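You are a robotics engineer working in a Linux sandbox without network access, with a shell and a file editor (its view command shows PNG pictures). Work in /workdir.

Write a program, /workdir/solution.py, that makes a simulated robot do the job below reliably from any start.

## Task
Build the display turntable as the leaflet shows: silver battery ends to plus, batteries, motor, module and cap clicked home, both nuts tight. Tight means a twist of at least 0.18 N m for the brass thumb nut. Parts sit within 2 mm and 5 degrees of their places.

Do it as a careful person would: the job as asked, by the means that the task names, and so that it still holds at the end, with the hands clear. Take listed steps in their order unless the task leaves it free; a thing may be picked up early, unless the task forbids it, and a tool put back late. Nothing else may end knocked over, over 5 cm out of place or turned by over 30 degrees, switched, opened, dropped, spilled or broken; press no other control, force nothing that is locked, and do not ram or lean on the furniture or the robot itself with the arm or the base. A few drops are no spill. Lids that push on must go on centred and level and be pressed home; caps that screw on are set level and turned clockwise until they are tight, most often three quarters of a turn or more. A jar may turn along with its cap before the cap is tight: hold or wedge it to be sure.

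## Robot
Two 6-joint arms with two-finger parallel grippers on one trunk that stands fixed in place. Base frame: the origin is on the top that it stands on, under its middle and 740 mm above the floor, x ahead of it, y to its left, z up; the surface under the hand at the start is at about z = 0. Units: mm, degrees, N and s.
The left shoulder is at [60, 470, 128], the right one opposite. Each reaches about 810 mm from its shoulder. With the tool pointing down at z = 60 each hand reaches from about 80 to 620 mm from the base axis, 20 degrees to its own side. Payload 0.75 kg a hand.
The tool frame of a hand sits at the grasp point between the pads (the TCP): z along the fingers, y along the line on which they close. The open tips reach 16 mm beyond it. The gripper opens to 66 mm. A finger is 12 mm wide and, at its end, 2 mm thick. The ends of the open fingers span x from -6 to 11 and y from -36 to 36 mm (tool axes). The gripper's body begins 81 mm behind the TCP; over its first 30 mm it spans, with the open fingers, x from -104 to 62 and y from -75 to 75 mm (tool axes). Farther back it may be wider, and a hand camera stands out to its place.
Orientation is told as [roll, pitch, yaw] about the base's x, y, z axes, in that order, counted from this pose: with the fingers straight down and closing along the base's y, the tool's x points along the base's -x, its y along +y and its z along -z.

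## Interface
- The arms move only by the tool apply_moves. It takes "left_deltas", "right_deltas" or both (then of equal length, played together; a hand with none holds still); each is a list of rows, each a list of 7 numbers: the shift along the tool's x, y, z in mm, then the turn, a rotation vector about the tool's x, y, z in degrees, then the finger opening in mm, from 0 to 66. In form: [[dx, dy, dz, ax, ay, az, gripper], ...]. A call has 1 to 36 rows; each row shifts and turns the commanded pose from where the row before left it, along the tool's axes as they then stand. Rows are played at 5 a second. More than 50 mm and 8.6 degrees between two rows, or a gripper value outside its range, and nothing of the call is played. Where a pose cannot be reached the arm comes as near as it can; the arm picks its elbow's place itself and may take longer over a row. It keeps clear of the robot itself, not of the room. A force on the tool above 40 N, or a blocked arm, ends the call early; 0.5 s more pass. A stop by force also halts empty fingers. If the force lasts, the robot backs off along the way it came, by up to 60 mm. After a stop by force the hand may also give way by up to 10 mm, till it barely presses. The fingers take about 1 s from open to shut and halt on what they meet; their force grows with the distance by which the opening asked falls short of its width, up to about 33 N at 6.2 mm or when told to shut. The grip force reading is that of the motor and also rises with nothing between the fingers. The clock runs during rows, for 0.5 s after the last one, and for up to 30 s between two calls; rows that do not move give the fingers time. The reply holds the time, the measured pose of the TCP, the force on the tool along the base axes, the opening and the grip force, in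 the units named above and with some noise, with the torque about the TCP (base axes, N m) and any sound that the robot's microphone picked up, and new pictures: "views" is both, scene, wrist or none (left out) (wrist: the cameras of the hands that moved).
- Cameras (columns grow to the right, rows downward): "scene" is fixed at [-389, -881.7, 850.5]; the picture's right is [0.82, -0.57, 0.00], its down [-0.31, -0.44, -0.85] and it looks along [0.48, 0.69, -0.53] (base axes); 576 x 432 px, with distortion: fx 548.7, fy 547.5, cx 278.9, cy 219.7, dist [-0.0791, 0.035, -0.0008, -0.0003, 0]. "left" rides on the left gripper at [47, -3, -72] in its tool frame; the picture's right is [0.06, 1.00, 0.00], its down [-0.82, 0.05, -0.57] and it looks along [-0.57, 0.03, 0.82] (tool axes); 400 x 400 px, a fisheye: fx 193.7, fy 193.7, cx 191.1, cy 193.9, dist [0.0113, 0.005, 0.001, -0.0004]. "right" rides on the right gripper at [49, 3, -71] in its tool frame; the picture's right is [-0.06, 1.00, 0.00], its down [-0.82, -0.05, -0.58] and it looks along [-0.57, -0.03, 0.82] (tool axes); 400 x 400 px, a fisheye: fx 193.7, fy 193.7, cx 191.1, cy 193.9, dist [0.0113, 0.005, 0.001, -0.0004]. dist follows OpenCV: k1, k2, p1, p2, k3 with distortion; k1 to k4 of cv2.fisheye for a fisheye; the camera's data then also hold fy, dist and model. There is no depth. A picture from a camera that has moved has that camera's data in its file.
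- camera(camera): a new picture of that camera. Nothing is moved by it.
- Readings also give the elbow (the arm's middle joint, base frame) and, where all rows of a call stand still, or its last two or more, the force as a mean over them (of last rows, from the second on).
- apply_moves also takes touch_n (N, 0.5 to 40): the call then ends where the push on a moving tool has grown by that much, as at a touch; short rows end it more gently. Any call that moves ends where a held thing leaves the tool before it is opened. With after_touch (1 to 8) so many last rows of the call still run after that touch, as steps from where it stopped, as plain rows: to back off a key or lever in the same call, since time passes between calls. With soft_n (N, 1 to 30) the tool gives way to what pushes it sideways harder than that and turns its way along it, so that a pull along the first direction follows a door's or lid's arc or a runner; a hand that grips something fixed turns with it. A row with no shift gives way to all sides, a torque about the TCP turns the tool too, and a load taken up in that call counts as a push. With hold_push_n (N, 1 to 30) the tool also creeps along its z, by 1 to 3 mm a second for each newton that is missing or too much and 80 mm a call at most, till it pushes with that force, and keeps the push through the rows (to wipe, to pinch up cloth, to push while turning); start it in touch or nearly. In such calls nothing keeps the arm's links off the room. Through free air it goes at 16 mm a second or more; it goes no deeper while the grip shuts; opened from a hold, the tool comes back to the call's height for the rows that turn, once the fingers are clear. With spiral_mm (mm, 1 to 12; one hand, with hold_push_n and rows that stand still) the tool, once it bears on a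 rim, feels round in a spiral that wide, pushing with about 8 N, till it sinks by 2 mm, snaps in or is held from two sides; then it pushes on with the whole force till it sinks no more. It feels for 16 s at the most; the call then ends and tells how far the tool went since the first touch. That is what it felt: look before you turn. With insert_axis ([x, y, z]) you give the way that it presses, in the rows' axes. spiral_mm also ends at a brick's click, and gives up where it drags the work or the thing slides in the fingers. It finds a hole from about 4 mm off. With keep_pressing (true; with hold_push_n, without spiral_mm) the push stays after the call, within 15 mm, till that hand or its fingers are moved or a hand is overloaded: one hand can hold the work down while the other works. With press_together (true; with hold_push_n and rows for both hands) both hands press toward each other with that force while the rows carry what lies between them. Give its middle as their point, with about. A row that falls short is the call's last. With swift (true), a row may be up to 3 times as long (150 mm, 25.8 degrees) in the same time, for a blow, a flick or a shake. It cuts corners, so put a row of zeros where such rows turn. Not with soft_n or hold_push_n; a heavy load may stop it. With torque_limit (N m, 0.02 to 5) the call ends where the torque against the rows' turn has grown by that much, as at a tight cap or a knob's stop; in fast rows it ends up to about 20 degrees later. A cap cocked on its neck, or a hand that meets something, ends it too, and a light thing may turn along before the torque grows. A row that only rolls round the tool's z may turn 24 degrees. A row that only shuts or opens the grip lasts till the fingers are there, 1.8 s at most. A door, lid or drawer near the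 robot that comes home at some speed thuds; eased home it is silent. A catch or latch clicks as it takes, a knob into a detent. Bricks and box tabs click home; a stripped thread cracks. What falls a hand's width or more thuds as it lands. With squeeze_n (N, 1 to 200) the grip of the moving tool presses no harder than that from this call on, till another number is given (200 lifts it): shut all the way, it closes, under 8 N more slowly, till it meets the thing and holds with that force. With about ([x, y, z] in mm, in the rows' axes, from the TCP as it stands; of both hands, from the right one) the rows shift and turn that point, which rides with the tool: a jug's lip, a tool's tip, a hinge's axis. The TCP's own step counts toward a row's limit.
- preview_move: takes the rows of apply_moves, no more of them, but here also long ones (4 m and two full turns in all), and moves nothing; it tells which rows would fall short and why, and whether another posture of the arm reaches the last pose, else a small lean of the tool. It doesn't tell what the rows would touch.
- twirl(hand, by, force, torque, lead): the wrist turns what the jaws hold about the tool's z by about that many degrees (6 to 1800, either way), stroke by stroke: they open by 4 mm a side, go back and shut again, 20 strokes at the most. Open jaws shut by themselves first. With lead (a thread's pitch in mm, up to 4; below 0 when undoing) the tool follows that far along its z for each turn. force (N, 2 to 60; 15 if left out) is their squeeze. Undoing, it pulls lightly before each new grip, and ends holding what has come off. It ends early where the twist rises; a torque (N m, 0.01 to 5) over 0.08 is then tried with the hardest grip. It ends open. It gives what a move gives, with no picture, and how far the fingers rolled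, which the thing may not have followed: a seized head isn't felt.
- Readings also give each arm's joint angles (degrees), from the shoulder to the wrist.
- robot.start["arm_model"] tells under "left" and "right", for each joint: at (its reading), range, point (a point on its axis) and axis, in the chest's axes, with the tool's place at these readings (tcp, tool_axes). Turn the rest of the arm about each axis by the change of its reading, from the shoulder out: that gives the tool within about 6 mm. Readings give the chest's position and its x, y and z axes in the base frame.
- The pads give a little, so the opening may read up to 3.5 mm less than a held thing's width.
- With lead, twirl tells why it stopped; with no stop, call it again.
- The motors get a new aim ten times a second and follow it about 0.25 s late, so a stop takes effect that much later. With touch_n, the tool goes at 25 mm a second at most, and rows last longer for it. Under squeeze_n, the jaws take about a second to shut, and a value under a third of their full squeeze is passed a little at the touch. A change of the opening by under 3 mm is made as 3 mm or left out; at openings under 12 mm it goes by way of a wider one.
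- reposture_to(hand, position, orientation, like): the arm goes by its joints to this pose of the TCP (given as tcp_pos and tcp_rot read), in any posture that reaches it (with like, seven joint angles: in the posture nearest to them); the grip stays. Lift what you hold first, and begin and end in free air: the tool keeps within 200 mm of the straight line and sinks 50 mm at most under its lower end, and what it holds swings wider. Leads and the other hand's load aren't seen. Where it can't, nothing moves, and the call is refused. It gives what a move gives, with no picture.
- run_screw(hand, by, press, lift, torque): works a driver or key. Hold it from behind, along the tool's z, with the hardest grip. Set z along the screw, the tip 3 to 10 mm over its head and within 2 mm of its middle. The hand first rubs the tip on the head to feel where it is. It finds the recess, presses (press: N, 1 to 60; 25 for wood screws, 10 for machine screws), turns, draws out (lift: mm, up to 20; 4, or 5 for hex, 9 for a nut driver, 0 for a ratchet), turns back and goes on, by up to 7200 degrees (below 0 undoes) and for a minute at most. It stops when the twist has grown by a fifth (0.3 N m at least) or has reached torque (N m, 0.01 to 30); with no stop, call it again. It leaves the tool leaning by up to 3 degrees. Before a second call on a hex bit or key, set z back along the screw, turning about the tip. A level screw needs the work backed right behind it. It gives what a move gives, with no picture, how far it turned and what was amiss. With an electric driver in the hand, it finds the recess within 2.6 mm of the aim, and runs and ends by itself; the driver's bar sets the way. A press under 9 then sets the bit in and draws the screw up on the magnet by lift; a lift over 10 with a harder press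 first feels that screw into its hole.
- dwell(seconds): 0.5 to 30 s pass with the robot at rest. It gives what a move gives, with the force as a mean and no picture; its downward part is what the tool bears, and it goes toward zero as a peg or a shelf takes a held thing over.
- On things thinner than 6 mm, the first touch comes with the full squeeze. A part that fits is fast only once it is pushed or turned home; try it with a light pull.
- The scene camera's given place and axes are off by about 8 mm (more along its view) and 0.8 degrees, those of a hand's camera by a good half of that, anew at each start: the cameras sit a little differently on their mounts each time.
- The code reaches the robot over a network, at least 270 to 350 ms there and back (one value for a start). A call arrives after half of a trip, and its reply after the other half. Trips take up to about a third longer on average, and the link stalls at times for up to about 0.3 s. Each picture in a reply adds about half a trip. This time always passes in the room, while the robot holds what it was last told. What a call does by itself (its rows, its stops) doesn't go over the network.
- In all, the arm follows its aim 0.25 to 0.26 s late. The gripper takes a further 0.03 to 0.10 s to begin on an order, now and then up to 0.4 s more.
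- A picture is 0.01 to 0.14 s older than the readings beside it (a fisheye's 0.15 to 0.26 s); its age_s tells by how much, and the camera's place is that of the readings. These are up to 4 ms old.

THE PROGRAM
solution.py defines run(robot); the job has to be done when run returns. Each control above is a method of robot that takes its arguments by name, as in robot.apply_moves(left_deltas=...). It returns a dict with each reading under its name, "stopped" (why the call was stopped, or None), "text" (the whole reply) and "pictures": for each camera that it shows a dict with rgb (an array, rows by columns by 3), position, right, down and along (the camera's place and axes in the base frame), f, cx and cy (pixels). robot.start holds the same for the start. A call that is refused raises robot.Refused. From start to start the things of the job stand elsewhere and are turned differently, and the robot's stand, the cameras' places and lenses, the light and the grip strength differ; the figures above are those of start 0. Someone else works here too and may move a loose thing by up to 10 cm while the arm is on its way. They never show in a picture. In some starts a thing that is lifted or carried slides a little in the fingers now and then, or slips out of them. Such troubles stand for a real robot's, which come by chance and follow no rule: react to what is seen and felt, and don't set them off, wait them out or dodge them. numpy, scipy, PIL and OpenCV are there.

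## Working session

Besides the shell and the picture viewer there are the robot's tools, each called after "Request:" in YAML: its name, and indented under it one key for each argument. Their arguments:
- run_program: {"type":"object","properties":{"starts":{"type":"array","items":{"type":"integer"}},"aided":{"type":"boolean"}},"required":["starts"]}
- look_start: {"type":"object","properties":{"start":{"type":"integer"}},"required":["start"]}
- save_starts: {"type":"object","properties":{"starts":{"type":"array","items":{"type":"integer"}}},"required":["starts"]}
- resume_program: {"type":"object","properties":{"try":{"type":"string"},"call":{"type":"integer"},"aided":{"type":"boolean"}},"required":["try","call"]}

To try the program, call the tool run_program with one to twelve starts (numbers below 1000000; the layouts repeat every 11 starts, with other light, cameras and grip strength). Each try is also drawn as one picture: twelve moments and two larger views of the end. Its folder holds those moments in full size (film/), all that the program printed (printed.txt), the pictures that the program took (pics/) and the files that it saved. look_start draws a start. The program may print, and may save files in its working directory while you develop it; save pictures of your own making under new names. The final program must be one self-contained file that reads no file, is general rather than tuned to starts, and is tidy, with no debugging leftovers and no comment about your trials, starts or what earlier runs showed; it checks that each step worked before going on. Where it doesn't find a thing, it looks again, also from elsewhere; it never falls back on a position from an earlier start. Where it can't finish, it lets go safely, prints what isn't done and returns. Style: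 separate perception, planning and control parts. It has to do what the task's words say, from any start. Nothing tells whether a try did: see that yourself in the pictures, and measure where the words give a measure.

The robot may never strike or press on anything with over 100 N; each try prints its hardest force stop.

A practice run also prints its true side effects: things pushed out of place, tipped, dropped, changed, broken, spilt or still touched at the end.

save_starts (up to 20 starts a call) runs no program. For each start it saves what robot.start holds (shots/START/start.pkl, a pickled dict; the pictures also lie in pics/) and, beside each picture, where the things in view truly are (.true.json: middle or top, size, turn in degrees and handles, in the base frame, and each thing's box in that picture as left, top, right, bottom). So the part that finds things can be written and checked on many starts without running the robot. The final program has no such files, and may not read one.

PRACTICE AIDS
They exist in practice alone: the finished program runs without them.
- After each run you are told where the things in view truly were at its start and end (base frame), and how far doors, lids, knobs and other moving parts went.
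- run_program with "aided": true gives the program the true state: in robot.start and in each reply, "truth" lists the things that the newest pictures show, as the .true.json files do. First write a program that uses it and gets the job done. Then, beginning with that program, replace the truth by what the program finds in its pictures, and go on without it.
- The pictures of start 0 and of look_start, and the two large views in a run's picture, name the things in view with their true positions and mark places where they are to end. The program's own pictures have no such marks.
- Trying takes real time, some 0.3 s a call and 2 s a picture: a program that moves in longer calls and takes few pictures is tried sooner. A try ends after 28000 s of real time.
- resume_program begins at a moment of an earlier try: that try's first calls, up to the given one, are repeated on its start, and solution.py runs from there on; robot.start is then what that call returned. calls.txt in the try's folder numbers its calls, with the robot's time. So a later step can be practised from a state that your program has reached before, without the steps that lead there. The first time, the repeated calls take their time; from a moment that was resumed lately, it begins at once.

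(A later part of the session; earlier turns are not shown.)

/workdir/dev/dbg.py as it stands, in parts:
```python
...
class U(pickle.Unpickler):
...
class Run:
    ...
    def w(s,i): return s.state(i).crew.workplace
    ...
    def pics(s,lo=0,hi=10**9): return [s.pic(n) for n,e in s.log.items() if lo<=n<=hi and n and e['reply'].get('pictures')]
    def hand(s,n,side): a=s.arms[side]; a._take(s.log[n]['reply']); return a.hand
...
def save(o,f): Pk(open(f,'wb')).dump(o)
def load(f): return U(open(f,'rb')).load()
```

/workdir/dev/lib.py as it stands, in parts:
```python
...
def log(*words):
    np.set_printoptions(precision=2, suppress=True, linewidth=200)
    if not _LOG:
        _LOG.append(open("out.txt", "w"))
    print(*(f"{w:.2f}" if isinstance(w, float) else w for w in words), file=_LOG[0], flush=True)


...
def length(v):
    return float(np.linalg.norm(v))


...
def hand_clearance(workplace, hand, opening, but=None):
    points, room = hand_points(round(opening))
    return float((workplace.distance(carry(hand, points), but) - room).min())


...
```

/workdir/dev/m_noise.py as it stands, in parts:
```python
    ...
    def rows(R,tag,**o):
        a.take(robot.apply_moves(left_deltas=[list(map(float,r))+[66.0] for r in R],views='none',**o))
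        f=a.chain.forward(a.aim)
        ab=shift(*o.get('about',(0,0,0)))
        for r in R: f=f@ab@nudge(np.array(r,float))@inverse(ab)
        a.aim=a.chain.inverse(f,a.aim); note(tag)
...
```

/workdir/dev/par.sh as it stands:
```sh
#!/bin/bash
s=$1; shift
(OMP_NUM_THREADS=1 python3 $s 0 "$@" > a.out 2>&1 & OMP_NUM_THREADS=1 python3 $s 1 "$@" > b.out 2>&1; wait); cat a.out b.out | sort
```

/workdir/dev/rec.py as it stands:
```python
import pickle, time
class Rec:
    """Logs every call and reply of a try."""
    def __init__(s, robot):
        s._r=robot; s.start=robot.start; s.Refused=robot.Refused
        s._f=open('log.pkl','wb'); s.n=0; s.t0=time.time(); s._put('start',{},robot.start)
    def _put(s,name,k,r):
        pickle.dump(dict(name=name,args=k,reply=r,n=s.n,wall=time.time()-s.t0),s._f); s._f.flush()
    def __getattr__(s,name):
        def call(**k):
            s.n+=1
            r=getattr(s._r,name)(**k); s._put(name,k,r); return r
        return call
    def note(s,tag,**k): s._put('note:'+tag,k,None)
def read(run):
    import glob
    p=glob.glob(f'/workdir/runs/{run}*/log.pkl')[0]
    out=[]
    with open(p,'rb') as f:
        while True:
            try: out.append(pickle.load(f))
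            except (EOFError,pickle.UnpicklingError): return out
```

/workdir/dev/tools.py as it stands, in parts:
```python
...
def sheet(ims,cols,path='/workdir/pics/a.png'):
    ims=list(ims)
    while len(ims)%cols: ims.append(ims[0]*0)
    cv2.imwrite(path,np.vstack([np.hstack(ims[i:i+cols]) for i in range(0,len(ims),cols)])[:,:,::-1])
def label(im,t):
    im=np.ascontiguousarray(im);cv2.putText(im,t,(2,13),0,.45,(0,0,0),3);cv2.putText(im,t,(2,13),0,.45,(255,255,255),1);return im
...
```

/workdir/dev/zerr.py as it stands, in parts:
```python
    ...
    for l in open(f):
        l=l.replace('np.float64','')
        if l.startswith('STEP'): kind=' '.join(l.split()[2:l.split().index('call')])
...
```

```bash
cd /workdir; f(){ awk "/STEP $2 /,/STEP $(($2+1)) /" runs/043_start$1/out.txt | grep -v "glide\|stroke\|twist\|grip \[" | sed 's/np.float64//g' | cut -c1-170 | head -$3; echo; }; f 80 10 42; f 86 8 50
```

```text
STEP 10 nut call 1144 sim 1390.50 wall 877.68 cpu 52.85
  inspect right [('nut', [275.2, 102.5, 8.5], 0, (0.71)), ('ball', [203.7, 112.2, 9.7], 0, (0.64))]
  ends [12.35 10.22]
PLAN nut right 5.14 (7.0, 26) None
  track [ 0.34 -0.41 -0.08 -0.2  -0.25 -0.  ] 0.70 0.70 95
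  track [ 0.07  0.13 -0.07 -0.39  0.09  0.  ] 0.68 0.68 95
  miss [-1.56  0.55 16.36] [ 1.39  2.39 -0.28]
  track [-0.14 -0.18 -0.17 -0.02  0.05  0.  ] 0.63 0.63 95
  miss [ 0.61 -0.12 -0.61] [ 5.64 14.78 -0.39]
  closed 24.20 [ 1.57  3.36 -0.51]
  inhand [ 0.39 -1.6  -0.13 -7.23 -1.95  0.01] 0.56 0.65
    pic 1170 held [-0.66  0.25 24.31] tilt 0.36 w 24.20 [([368.0, -116.0, 118.0], 3)] ERR right nut| 0.97 0.63 -5.28 -1.13 -0.25
  chassis [ 0.75 -0.21  0.04 -0.02 -0.01 -0.02] 0.72 170
  post [0. 0. 0.] 0.00 0
  at [ 0.61  0.28 11.69]
  down 5.77 
  chassis [ 0.12  0.37  0.4  -0.04 -0.01 -0.18] 0.64 554
  seated [ 1.88  1.57  0.39  1.69 -0.41 -0.  ] 0.14 0.92 192
  chassis [ 0.67  0.02  0.29 -0.06  0.03  0.09] 0.63 540
  seated [ 1.    2.94  1.72  1.56 -0.02 -0.  ] 0.14 0.92 192
  chassis [-0.28  0.03  0.04 -0.06  0.01 -0.09] 0.64 566
  seated [ 2.23  1.71 -1.74  1.65  2.61 -0.  ] 0.14 0.98 192
NOT SEATED?
  strays [([367.0, -145.0, 83.0], 85, (0.54)), ([367.0, -145.0, 83.0], 85, (0.54)), ([367.0, -145.0, 83.0], 85, (0.53))]
TROUBLE the nut has not stayed in its seat
  inspect right []
  strays [([376.0, -144.0, 84.0], 76, (0.38)), ([377.0, -130.0, 80.0], 89, (0.37)), ([381.0, -124.0, 67.0], 65, (0.36))]
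  ends [6.48 6.03]
PLAN nut right 5.56 (54.0, 26) (array([184.15, -75.  ,  12.96]), 25.999999999999996)
  track [-1.51 -1.73 -0.18 -0.02 -0.03  0.  ] 0.22 0.18 117
TROUBLE the nut has moved
  inspect right []
  strays [([371.0, -128.0, 85.0], 91, (0.51)), ([371.0, -128.0, 85.0], 91, (0.51)), ([371.0, -128.0, 85.0], 91, (0.51))]
  ends [10.53  7.51]
PLAN nut right 9.35 (55.0, 26) (array([184.15, -30.  ,  13.07]), 25.999999999999996)
  track [-0.59 -0.13  0.09  0.1   0.13 -0.  ] 0.68 0.54 100
  track [ 0.08  0.2   0.01 -0.16  0.13  0.  ] 0.73 0.58 97
  miss [ 0.38 -0.38 -0.16] [0.04 0.7  2.84]
  closed 24.20 [0.18 0.98 4.07]
  inhand [ 0.08 -0.12 -0.16  0.01  0.79 -0.  ] 0.76 0.77
    pic 1214 held [-7.89 -0.   18.59] tilt 26.82 w 24.20 [([185.0, -26.0, 54.0], 25)] 
  inspect right [('nut', [184.5, -23.9, 9.1], 0, (0.72))]

STEP 8 top plate call 579 sim 1048.60 wall 680.35 cpu 48.86
  inspect left [('top plate', [431.5, 399.2, 8.9], 0, (0.77))]
PLAN top plate left 0.03 (0.0, 40) None
  track [ 0.11 -0.35  0.16 -0.21 -0.02  0.  ] 0.71 0.71 355
  track [ 0.37 -0.46  0.11  0.04 -0.15  0.38] 0.64 0.64 292
  miss [-0.26  0.27 -0.16] [0.49 0.01 2.66]
  closed 39.60 [-0.64  0.1   3.89]
  inhand [ 0.04  0.   -0.07  0.07 -0.04 -0.  ] 0.60 0.61
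    pic 596 held [ 0.98 -0.03 19.94] tilt 0.28 w 39.60 [([364.0, 114.0, 146.0], 0)] ERR left top plate| -0.01 0.79 0.06 0.41 0.68
  at [-0.01  0.02 16.52]
  down 13.91 
  inhand [ 0.04  0.02 -0.    0.17 -0.09  0.01] 0.61 0.61
    pic 619 held [ 0.98 -0.03 19.94] tilt 0.15 w 39.60 [([363.0, 111.0, 144.0], 0)] ERR left top plate| 0.26 0.49 -0.11 0.02 0.56
  at [ 0.6  -0.64 17.02]
  down 13.70 
  inhand [ 0.03  0.05 -0.01  0.29 -0.15  0.03] 0.60 0.60
    pic 642 held [ 0.98 -0.03 19.94] tilt 0.11 w 39.60 [([364.0, 109.0, 143.0], 0)] ERR left top plate| 0.50 0.24 0.35 -0.31 0.46
  at [ 0.32 -0.05 15.29]
  down 14.11 
  inhand [ 0.05  0.05 -0.03  0.38 -0.23  0.05] 0.60 0.60
    pic 665 held [ 0.98 -0.03 19.94] tilt 0.45 w 39.60 [([364.0, 109.0, 140.0], 0)] ERR left top plate| -0.05 0.11 -0.06 0.10 0.07
  at [-0.1   0.62 14.66]
  down 7.36 
  inhand [-0.41 -0.65  0.03 -4.19  2.53  0.31] 0.40 0.57
  inhand [-0.41 -0.68  0.05 -4.21  2.56  0.34] 0.40 0.58
  SLID [-0.41 -0.68  0.05 -4.21  2.56  0.34]
    pic 694 held [ 1.77 -0.02 19.89] tilt 4.97 w 39.60 [([364.0, 110.0, 162.0], 5)] ERR left top plate| 0.08 0.72 0.35 0.30 0.67
  inhand [-0.    0.02 -0.03  0.04 -0.01 -0.  ] 0.59 0.60
    pic 695 held [ 1.77 -0.02 19.89] tilt 0.60 w 39.60 [([367.0, 108.0, 140.0], 1)] ERR left top plate| -0.19 0.90 0.54 0.62 0.68
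  at [-0.41  0.   16.89]
  down 14.31 
  inhand [ 0.01  0.02 -0.02  0.2  -0.11  0.04] 0.59 0.59
    pic 718 held [ 1.77 -0.02 19.89] tilt 0.20 w 39.60 [([364.0, 110.0, 142.0], 0)] ERR left top plate| -0.16 0.13 0.45 0.21 0.03
  at [-0.91  0.76 16.02]
  at [ 0.17  0.34 16.58]
  down 7.36 
  inhand [ 0.33  0.57  0.04  3.58 -2.12  0.24] 0.46 0.58
    pic 765 held [ 1.77 -0.02 19.89] tilt 0.05 w 39.60 [([362.0, 111.0, 146.0], 4)] ERR left top plate| 0.04 0.61 -0.28 0.27 0.55
  at [ 0.19 -0.54 16.28]
  down 13.86 
  inhand [-0.04 -0.04 -0.02 -0.    0.05  0.22] 0.58 0.59
    pic 788 held [ 1.77 -0.02 19.89] tilt 0.39 w 39.60 [([364.0, 110.0, 141.0], 1)] ERR left top plate| -0.24 -0.04 -0.32 0.18 -0.16
  at [-0.67  0.36 16.36]
  down 7.56 
TROUBLE the top plate does not go into its place
  inhand [ 0.3   0.53 -0.02  3.78 -2.22  0.24] 0.46 0.58
    pic 815 held [ 1.77 -0.02 19.89] tilt 0.68 w 39.60 [([424.0, 384.0, 49.0], 5)] 
  inspect left [('top plate', [434.1, 397.5, 8.9], 0, (0.77))]
PLAN top plate left 0.03 (0.0, 40) None
  track [-0.2  -0.44  0.02  0.2  -0.27  0.01] 0.71 0.71 353
```

```bash
cd /workdir; f(){ awk "/STEP $2 /,/STEP $(($2+1)) /" runs/043_start$1/out.txt | grep -v "glide\|stroke\|twist\|grip \[" | sed 's/np.float64//g' | cut -c1-170 | head -$3; echo; }; f 89 4 62
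```

```text
STEP 4 white gear call 296 sim 682.40 wall 443.34 cpu 48.01
  inspect right [('white gear', [517.0, -283.6, 9.4], 24, (0.71))]
PLAN white gear right 2.92 (14.0, 13) None
  track [-0.72 -0.02 -0.16 -0.01  0.01 -0.  ] 0.65 0.65 129
  track [ 0.02 -0.1   0.18 -0.21 -0.14 -0.  ] 0.53 0.53 101
  miss [-0.26 -0.02 -0.72] [-3.16 -0.71  1.61]
  closed 12.40 [-0.66 -0.47  3.52]
  inhand [-0.    0.03 -0.02 -0.    0.    0.  ] 0.80 0.80
    pic 313 held [ 3.67 -0.02 21.88] tilt 0.29 w 12.40 [([338.0, 71.0, 88.0], 1)] 
  chassis [ 0.24 -0.76 -0.17  0.04 -0.02 -0.09] 0.70 314
  at [ 0.16 -0.41 17.23]
  down 15.72 
  inhand [-0.01  0.02  0.01 -0.    0.    0.  ] 0.81 0.81
    pic 325 held [ 3.67 -0.02 21.88] tilt 0.02 w 12.40 [([335.0, 70.0, 91.0], 1)] 
  chassis [-0.21 -0.02  0.04  0.04 -0.01  0.07] 0.72 312
  at [ 0.33 -0.16 17.83]
  down 14.71 
  inhand [-0.05  0.04  0.23 -0.    0.    0.  ] 0.80 0.81
    pic 339 held [ 3.67 -0.02 21.88] tilt 0.42 w 12.40 [([334.0, 71.0, 93.0], 2)] 
  chassis [ 0.03  0.21 -0.03  0.04  0.    0.02] 0.69 318
  at [ 0.14  0.02 16.14]
  down 15.99 
  inhand [-0.06  0.04  0.26 -0.    0.    0.  ] 0.80 0.80
    pic 354 held [ 3.67 -0.02 21.88] tilt 0.10 w 12.20 [([336.0, 69.0, 86.0], 3)] 
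  chassis [ 0.13 -0.1   0.07  0.03 -0.01 -0.03] 0.70 308
  at [ 0.71  0.36 18.05]
  down 15.50 
  inhand [-0.18  0.06  0.86  0.    0.    0.  ] 0.59 0.73
    pic 369 held [ 3.67 -0.02 21.88] tilt 0.17 w 11.80 [([334.0, 71.0, 91.0], 11)] 
  chassis [-0.02  0.01 -0.02  0.06  0.   -0.02] 0.71 316
  at [-0.01  0.44 17.55]
  down 14.53 
  inhand [-0.16  0.05  0.75  0.    0.    0.  ] 0.47 0.59
    pic 383 held [ 3.67 -0.02 21.88] tilt 0.44 w 11.80 [([335.0, 69.0, 81.0], 11)] 
  chassis [-0.13  0.05 -0.03  0.04 -0.01 -0.01] 0.70 297
  at [ 0.83  1.41 15.3 ]
  at [-0.36  0.11 18.09]
  down 8.85 
  inhand [-0.13  0.07  0.66 -0.    0.    0.  ] 0.60 0.66
    pic 409 held [ 3.67 -0.02 21.88] tilt 0.42 w 11.80 [([335.0, 70.0, 93.0], 9)] 
  chassis [-0.08 -0.17 -0.09  0.02 -0.    0.07] 0.71 316
  at [ 0.11  0.15 15.5 ]
  down 8.18 
  inhand [-0.11  0.03  0.54  0.    0.   -0.  ] 0.69 0.77
    pic 427 held [ 3.67 -0.02 21.88] tilt 0.51 w 11.80 [([334.0, 71.0, 90.0], 8)] 
  chassis [ 0.19  0.1   0.08  0.03 -0.01 -0.1 ] 0.70 318
  at [-0.48 -0.46 16.71]
  down 6.45 
TROUBLE the white gear does not go into its place
  inhand [-0.09  0.02  0.37  0.    0.   -0.  ] 0.78 0.80
    pic 446 held [ 3.67 -0.02 21.88] tilt 0.77 w 11.80 [([181.0, 18.0, 40.0], 6)] 
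  inspect left [('white gear', [174.0, 17.5, -2.7], 0, (0.75)), ('yellow gear', [222.4, -60.3, 7.7], 0, (0.68)), ('ball', [196.1, 95.5, -0.3], 0, (0.58))]
PLAN white gear left 0.00 (0.0, 13) None
  track [ 0.41  0.34 -0.17 -0.37 -0.3  -0.  ] 0.71 0.71 129
  track [ 0.3  -0.43 -0.85 -0.6  -0.27 -0.  ] 0.55 0.55 100
  miss [-1.4   0.25 -1.01] [-0.17  0.44  4.59]
  closed 12.40 [-0.12  0.16  3.74]
  inhand [ 0.04  0.03  0.08 -0.    0.    0.  ] 0.71 0.68
    pic 478 held [ 0.02  0.37 20.71] tilt 1.20 w 12.40 [([334.0, 68.0, 98.0], 0)] 
  chassis [ 0.05  0.55 -0.26  0.03 -0.05 -0.01] 0.63 331
  at [ 0.18  0.02 17.59]
  down -1.95 
```

```bash
cd /workdir; awk "/STEP 10 /,/closed/" runs/043_start80/out.txt | sed 's/np.float64//g' | cut -c1-150 | head -40; cd dev; cat > t222.py <<'E'
from dbg import *
R=Run('043_start80',1144,1168); ps=R.pics(); w=R.w(10)
for p in ps: print(p.n,p.side,p.hand[:3,3].round(),p.hand[:3,0].round(2),p.hand[:3,2].round(2),round(hand_clearance(w,p.hand,40),1),p.joints.round())
sheet([label(p.rgb.copy(),str(p.n)) for p in ps[:6]],3)
E
python3 t222.py
```

```text
STEP 10 nut call 1144 sim 1390.50 wall 877.68 cpu 52.85
  inspect right [('nut', [275.2, 102.5, 8.5], 0, (0.71)), ('ball', [203.7, 112.2, 9.7], 0, (0.64))]
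  ends [12.35 10.22]
PLAN nut right 5.14 (7.0, 26) None
  track [ 0.34 -0.41 -0.08 -0.2  -0.25 -0.  ] 0.70 0.70 95
     glide [-1.07 -2.33 13.41] [-0.36 -0.07  0.1 ] [-1.8 -3.2 -3. ] 2.07 
     glide [-0.51 -0.5  16.26] [ 0.14 -0.34  0.03] [ 0.7  3.3 -0.3] 5.92 
  track [ 0.07  0.13 -0.07 -0.39  0.09  0.  ] 0.68 0.68 95
  miss [-1.56  0.55 16.36] [ 1.39  2.39 -0.28]
     glide [-0.69  0.58 17.14] [ 0.25 -0.21  0.01] [ 3.2  8.2 -0.7] 1.17 
     glide [-1.08 -0.76  9.18] [-0.12 -0.    0.11] [ 4.4 12.9 -1.1] 0 
     glide [-1.29 -1.    6.1 ] [-0.21 -0.04  0.03] [ 6.7 18.2 -0.5] 0 
     glide [-1.11 -0.88  6.18] [-0.12 -0.    0.14] [ 4.1 11.7 -0.5] 1.08 
     glide [-0.93 -0.73  6.76] [ 0.1  -0.03  0.14] [-2.9 -5.9 -1.6] 2.66 
     glide [0.58 0.45 5.91] [ 0.47 -0.22  0.11] [ 3.3 11.5  0.7] 2.82 
     glide [ 0.13 -0.56 -0.84] [ 0.13 -0.12  0.07] [ 6.6 15.  -0.6] 0 
  track [-0.14 -0.18 -0.17 -0.02  0.05  0.  ] 0.63 0.63 95
  miss [ 0.61 -0.12 -0.61] [ 5.64 14.78 -0.39]
  closed 24.20 [ 1.57  3.36 -0.51]
1144 left [253.  29. 144.] [ 0.7   0.72 -0.  ] [ 0.01 -0.01 -1.  ] 32.0 [ 66.  25.  71.  -1.  84. -65.]
1146 right [266.  78. 123.] [-0.42 -0.86 -0.29] [ 0.1   0.27 -0.96] 31.7 [70. 36. 58.  2. 67.  4.]
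1147 right [265.  95.  83.] [ 0.49 -0.85 -0.18] [ 0.1   0.26 -0.96] 14.2 [ 70.  41.  56.   2.  64. -50.]
1149 right [270.  95.  81.] [-0.27  0.95  0.14] [-0.02  0.13 -0.99] 22.3 [ 68.  53.  34.   6.  84. 141.]
1154 right [276.  99.  45.] [-0.26  0.96  0.12] [-0.02  0.12 -0.99] 8.1 [ 68.  56.  33.   6.  82. 141.]
1165 right [276.  99.  28.] [-0.26  0.96  0.11] [-0.03  0.11 -0.99] 1.1 [ 68.  58.  34.   6.  80. 141.]
1167 right [277.  99.  32.] [-0.26  0.96  0.11] [-0.02  0.11 -0.99] 2.9 [ 68.  57.  34.   6.  81. 141.]
1168 right [278.  98.  62.] [-0.26  0.96  0.11] [-0.02  0.11 -0.99] 15.3 [ 68.  57.  29.   6.  86. 141.]
```

View /workdir/pics/a.png

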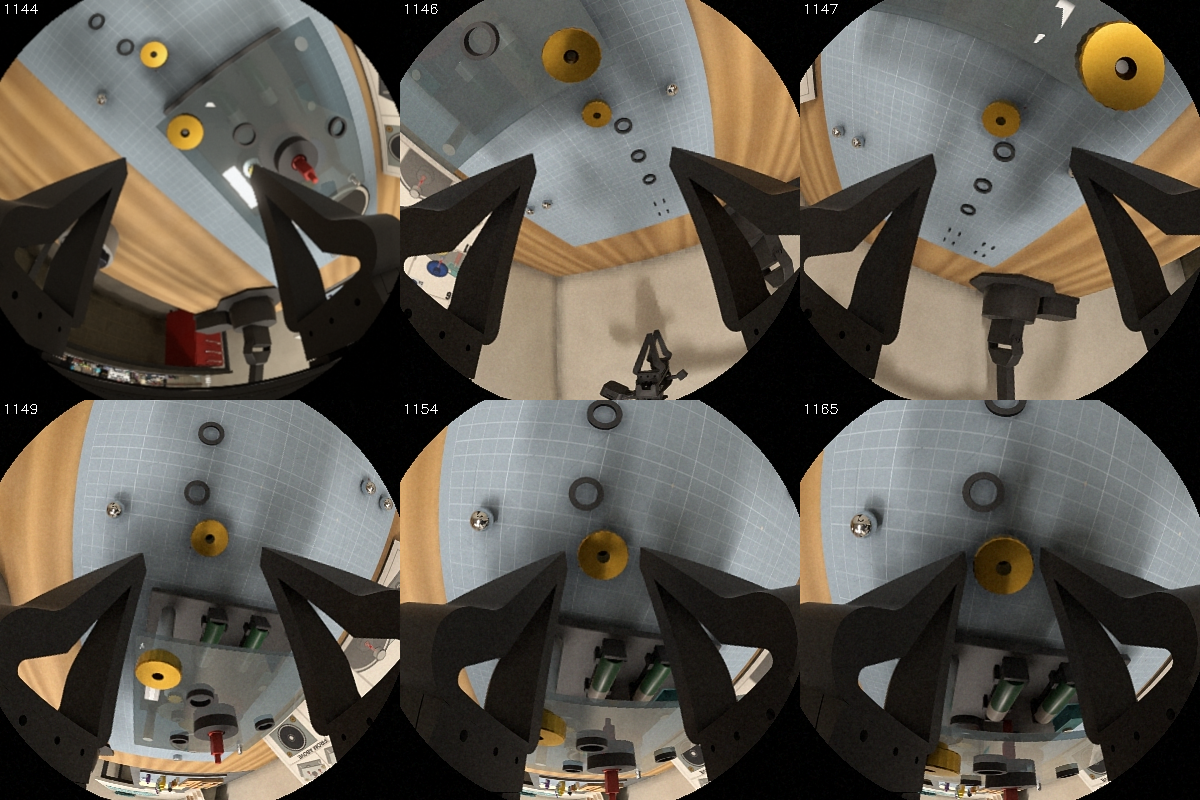

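```bash
cd /workdir/dev; cat > t223.py <<'E'
from dbg import *
import sys,os
out=[]
for d in sorted(glob.glob('../runs/043_start*')+glob.glob('../runs/039_start*'))[int(sys.argv[1])::2]:
    b=U(open(d+'/state_0.pkl','rb')).load(); arms={a.side:a for a in b.crew.arms}; E=[]
    with open(d+'/log.pkl','rb') as f:
        while True:
            try: e=pickle.load(f)
            except Exception: break
            if e['name']=='apply_moves' and e['reply']:
                side='left' if 'left_deltas' in e['kw'] else 'right'; rows=np.array(e['kw'][side+'_deltas']); r=e['reply']
                E.append((e['n'],side,rows[-1,6],abs(rows[:,:6]).max(),np.array(r[side+'_tcp_pos']),r[side+'_gripper_width'],bool(r.get('pictures'))))
    for p,c,l in zip(E,E[1:],E[2:]):
        if p[6] and p[2]>0 and c[2]==0 and c[3]==0 and l[6] and l[3]==0:
            out.append((d[8:],c[0],c[1],np.hypot(*(c[4][:2]-(60,470 if c[1]=='left' else -470))),c[4]-p[4],l[4]-c[4],c[5]))
save(out,'closing%s.pkl'%sys.argv[1])
E
grep -n "dump\|class Rec" -A1 rec.py | head; ./par.sh t223.py; python3 - <<'E'
from dbg import *
o=load('closing0.pkl')+load('closing1.pkl'); print(len(o))
A=np.array([x[4] for x in o]); B=np.array([x[5] for x in o]); print(np.percentile(A[:,2],(1,5,50,95,99)),np.percentile(B[:,2],(1,5,50,95,99)))
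for x in o:
    if length(x[4])>2.2 or length(x[5])>1.0: print(x[0],x[1],x[2],round(x[3]),x[4].round(1),x[5].round(1),x[6])
E
```

```text
2:class Rec:
3-    """Logs every call and reply of a try."""
--
8:        pickle.dump(dict(name=name,args=k,reply=r,n=s.n,wall=time.time()-s.t0),s._f); s._f.flush()
9-    def __getattr__(s,name):
                                    ~^^^^^^
                                    ~^^^^^^
    side='left' if 'left_deltas' in e['kw'] else 'right'; rows=np.array(e['kw'][side+'_deltas']); r=e['reply']
    side='left' if 'left_deltas' in e['kw'] else 'right'; rows=np.array(e['kw'][side+'_deltas']); r=e['reply']
  File "/workdir/dev/t223.py", line 11, in <module>
  File "/workdir/dev/t223.py", line 11, in <module>
KeyError: 'kw'
KeyError: 'kw'
Traceback (most recent call last):
Traceback (most recent call last):Traceback (most recent call last):
  File "<stdin>", line 2, in <module>
  File "/workdir/dev/dbg.py", line 28, in load
    def load(f): return U(open(f,'rb')).load()
                          ~~~~^^^^^^^^
FileNotFoundError: [Errno 2] No such file or directory: 'closing0.pkl'
```

```bash
cd /workdir/dev; sed -i "s/e\['kw'\]/e['args']/g" t223.py; ./par.sh t223.py; cat > t224.py <<'E'
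from dbg import *
o=load('closing0.pkl')+load('closing1.pkl'); print(len(o))
A=np.array([x[4] for x in o]); B=np.array([x[5] for x in o]); print(np.percentile(A[:,2],(1,5,50,95,99)),np.percentile(B[:,2],(1,5,50,95,99)))
for x in o:
    if length(x[4])>2.2 or length(x[5])>1.0: print(x[0],x[1],x[2],round(x[3]),x[4].round(1),x[5].round(1),x[6])
E
python3 t224.py
```

```text
424
[-2.08 -1.5  -0.4   0.1   0.3 ] [-0.2 -0.1  0.   0.   0.1]
039_start44 216 left 161 [ 0.6 -1.3 -1.8] [-0.1  0.  -0.1] 12.9
039_start44 941 right 523 [-4.5  5.1  0.3] [ 0.1 -0.1  0. ] 0.0
039_start52 400 left 367 [-1.7  0.  -2.3] [0.1 0.  0. ] 24.2
039_start52 1197 left 520 [7.2 0.9 0. ] [-0.1  0.   0. ] 20.6
039_start54 381 right 306 [-1.9 -0.3 -1.1] [0. 0. 0.] 12.8
039_start45 97 left 306 [ 0.6  2.8 -0.1] [0. 0. 0.] 49.6
039_start45 337 left 635 [ 2.9 -0.9  0.3] [ 0.  -0.1  0. ] 11.8
039_start47 1187 right 602 [-0.3 -1.  -2.1] [0. 0. 0.] 12.2
039_start49 1083 right 568 [ 0.  -1.  -2.1] [0. 0. 0.] 12.4
039_start51 644 left 564 [-0.5  0.  -2.2] [0. 0. 0.] 24.8
039_start51 805 left 251 [-0.6  1.7 -1.4] [-0.1  0.  -0.1] 12.2
039_start53 386 left 619 [-3.4 -0.7  0.7] [0.  0.1 0. ] 11.9
039_start53 1003 left 511 [-0.8  1.3 -1.9] [0. 0. 0.] 19.6
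043_start80 1166 right 613 [ 0.8 -0.1  4.2] [-0.1  0.1  0. ] 24.2
043_start84 674 left 564 [-0.8  0.4 -2.2] [0. 0. 0.] 25.2
043_start86 477 left 621 [-1.8 -1.2  0.4] [ 0.  -0.1  0. ] 11.9
```

```bash
cd /workdir; wc -l src/*.py; ls dev | head -100 | tr '\n' ' '
```

```text
    26 src/00_head.py
     8 src/05_log.py
   322 src/10_geometry.py
    98 src/15_chain.py
   192 src/20_kit.py
   109 src/25_workplace.py
   335 src/30_perception.py
   359 src/35_finding.py
   308 src/40_planning.py
   257 src/50_control.py
   237 src/60_crew.py
   390 src/70_builder.py
  2641 total
Ts.pkl Ts2.pkl __pycache__ a.out aims.py b.out ba.py ba2.py body.npy brief.sh cal_009.pkl cal_010_start12.pkl cal_010_start13.pkl cal_010_start14.pkl cal_010_start15.pkl cal_010_start16.pkl cal_010_start17.pkl cal_010_start18.pkl cal_010_start19.pkl cal_010_start20.pkl cal_010_start21.pkl cal_012.pkl cam.py cap_new.txt cap_old.txt capcases0.pkl capcases1.pkl chfits.pkl closing0.pkl closing1.pkl data.py dbg.py downs.py e100.py e101.py e102.py e103.py e104.py e105.py e106.py e107.py e108.py e109.py e110.py e111.py e112.py e13a.py ed.py ih.py ims0.pkl ims1.pkl inhand_035_start13.pkl inhand_035_start16.pkl inhand_035_start18.pkl inhand_035_start19.pkl inhand_035_start20.pkl inhand_035_start21.pkl jumps.py kin.py lateral.py layouts.pkl leads.py lib.py m_base.py m_body.py m_close.py m_collect.py m_e1.py m_e2.py m_e3.py m_e4.py m_e5.py m_e6.py m_e7.py m_edge.py m_full.py m_noise.py m_res.py m_steer.py m_x.py mk_inhand.py mk_layouts.out mk_layouts.py modcases0.pkl modcases1.pkl motor_cases.pkl nut_cases.pkl nut_insp.pkl nutatt.pkl nuts.py out.txt par.sh plot.py pushes.py rec.py recal.py red_cases.pkl res.sh s.sh s0.txt 
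```

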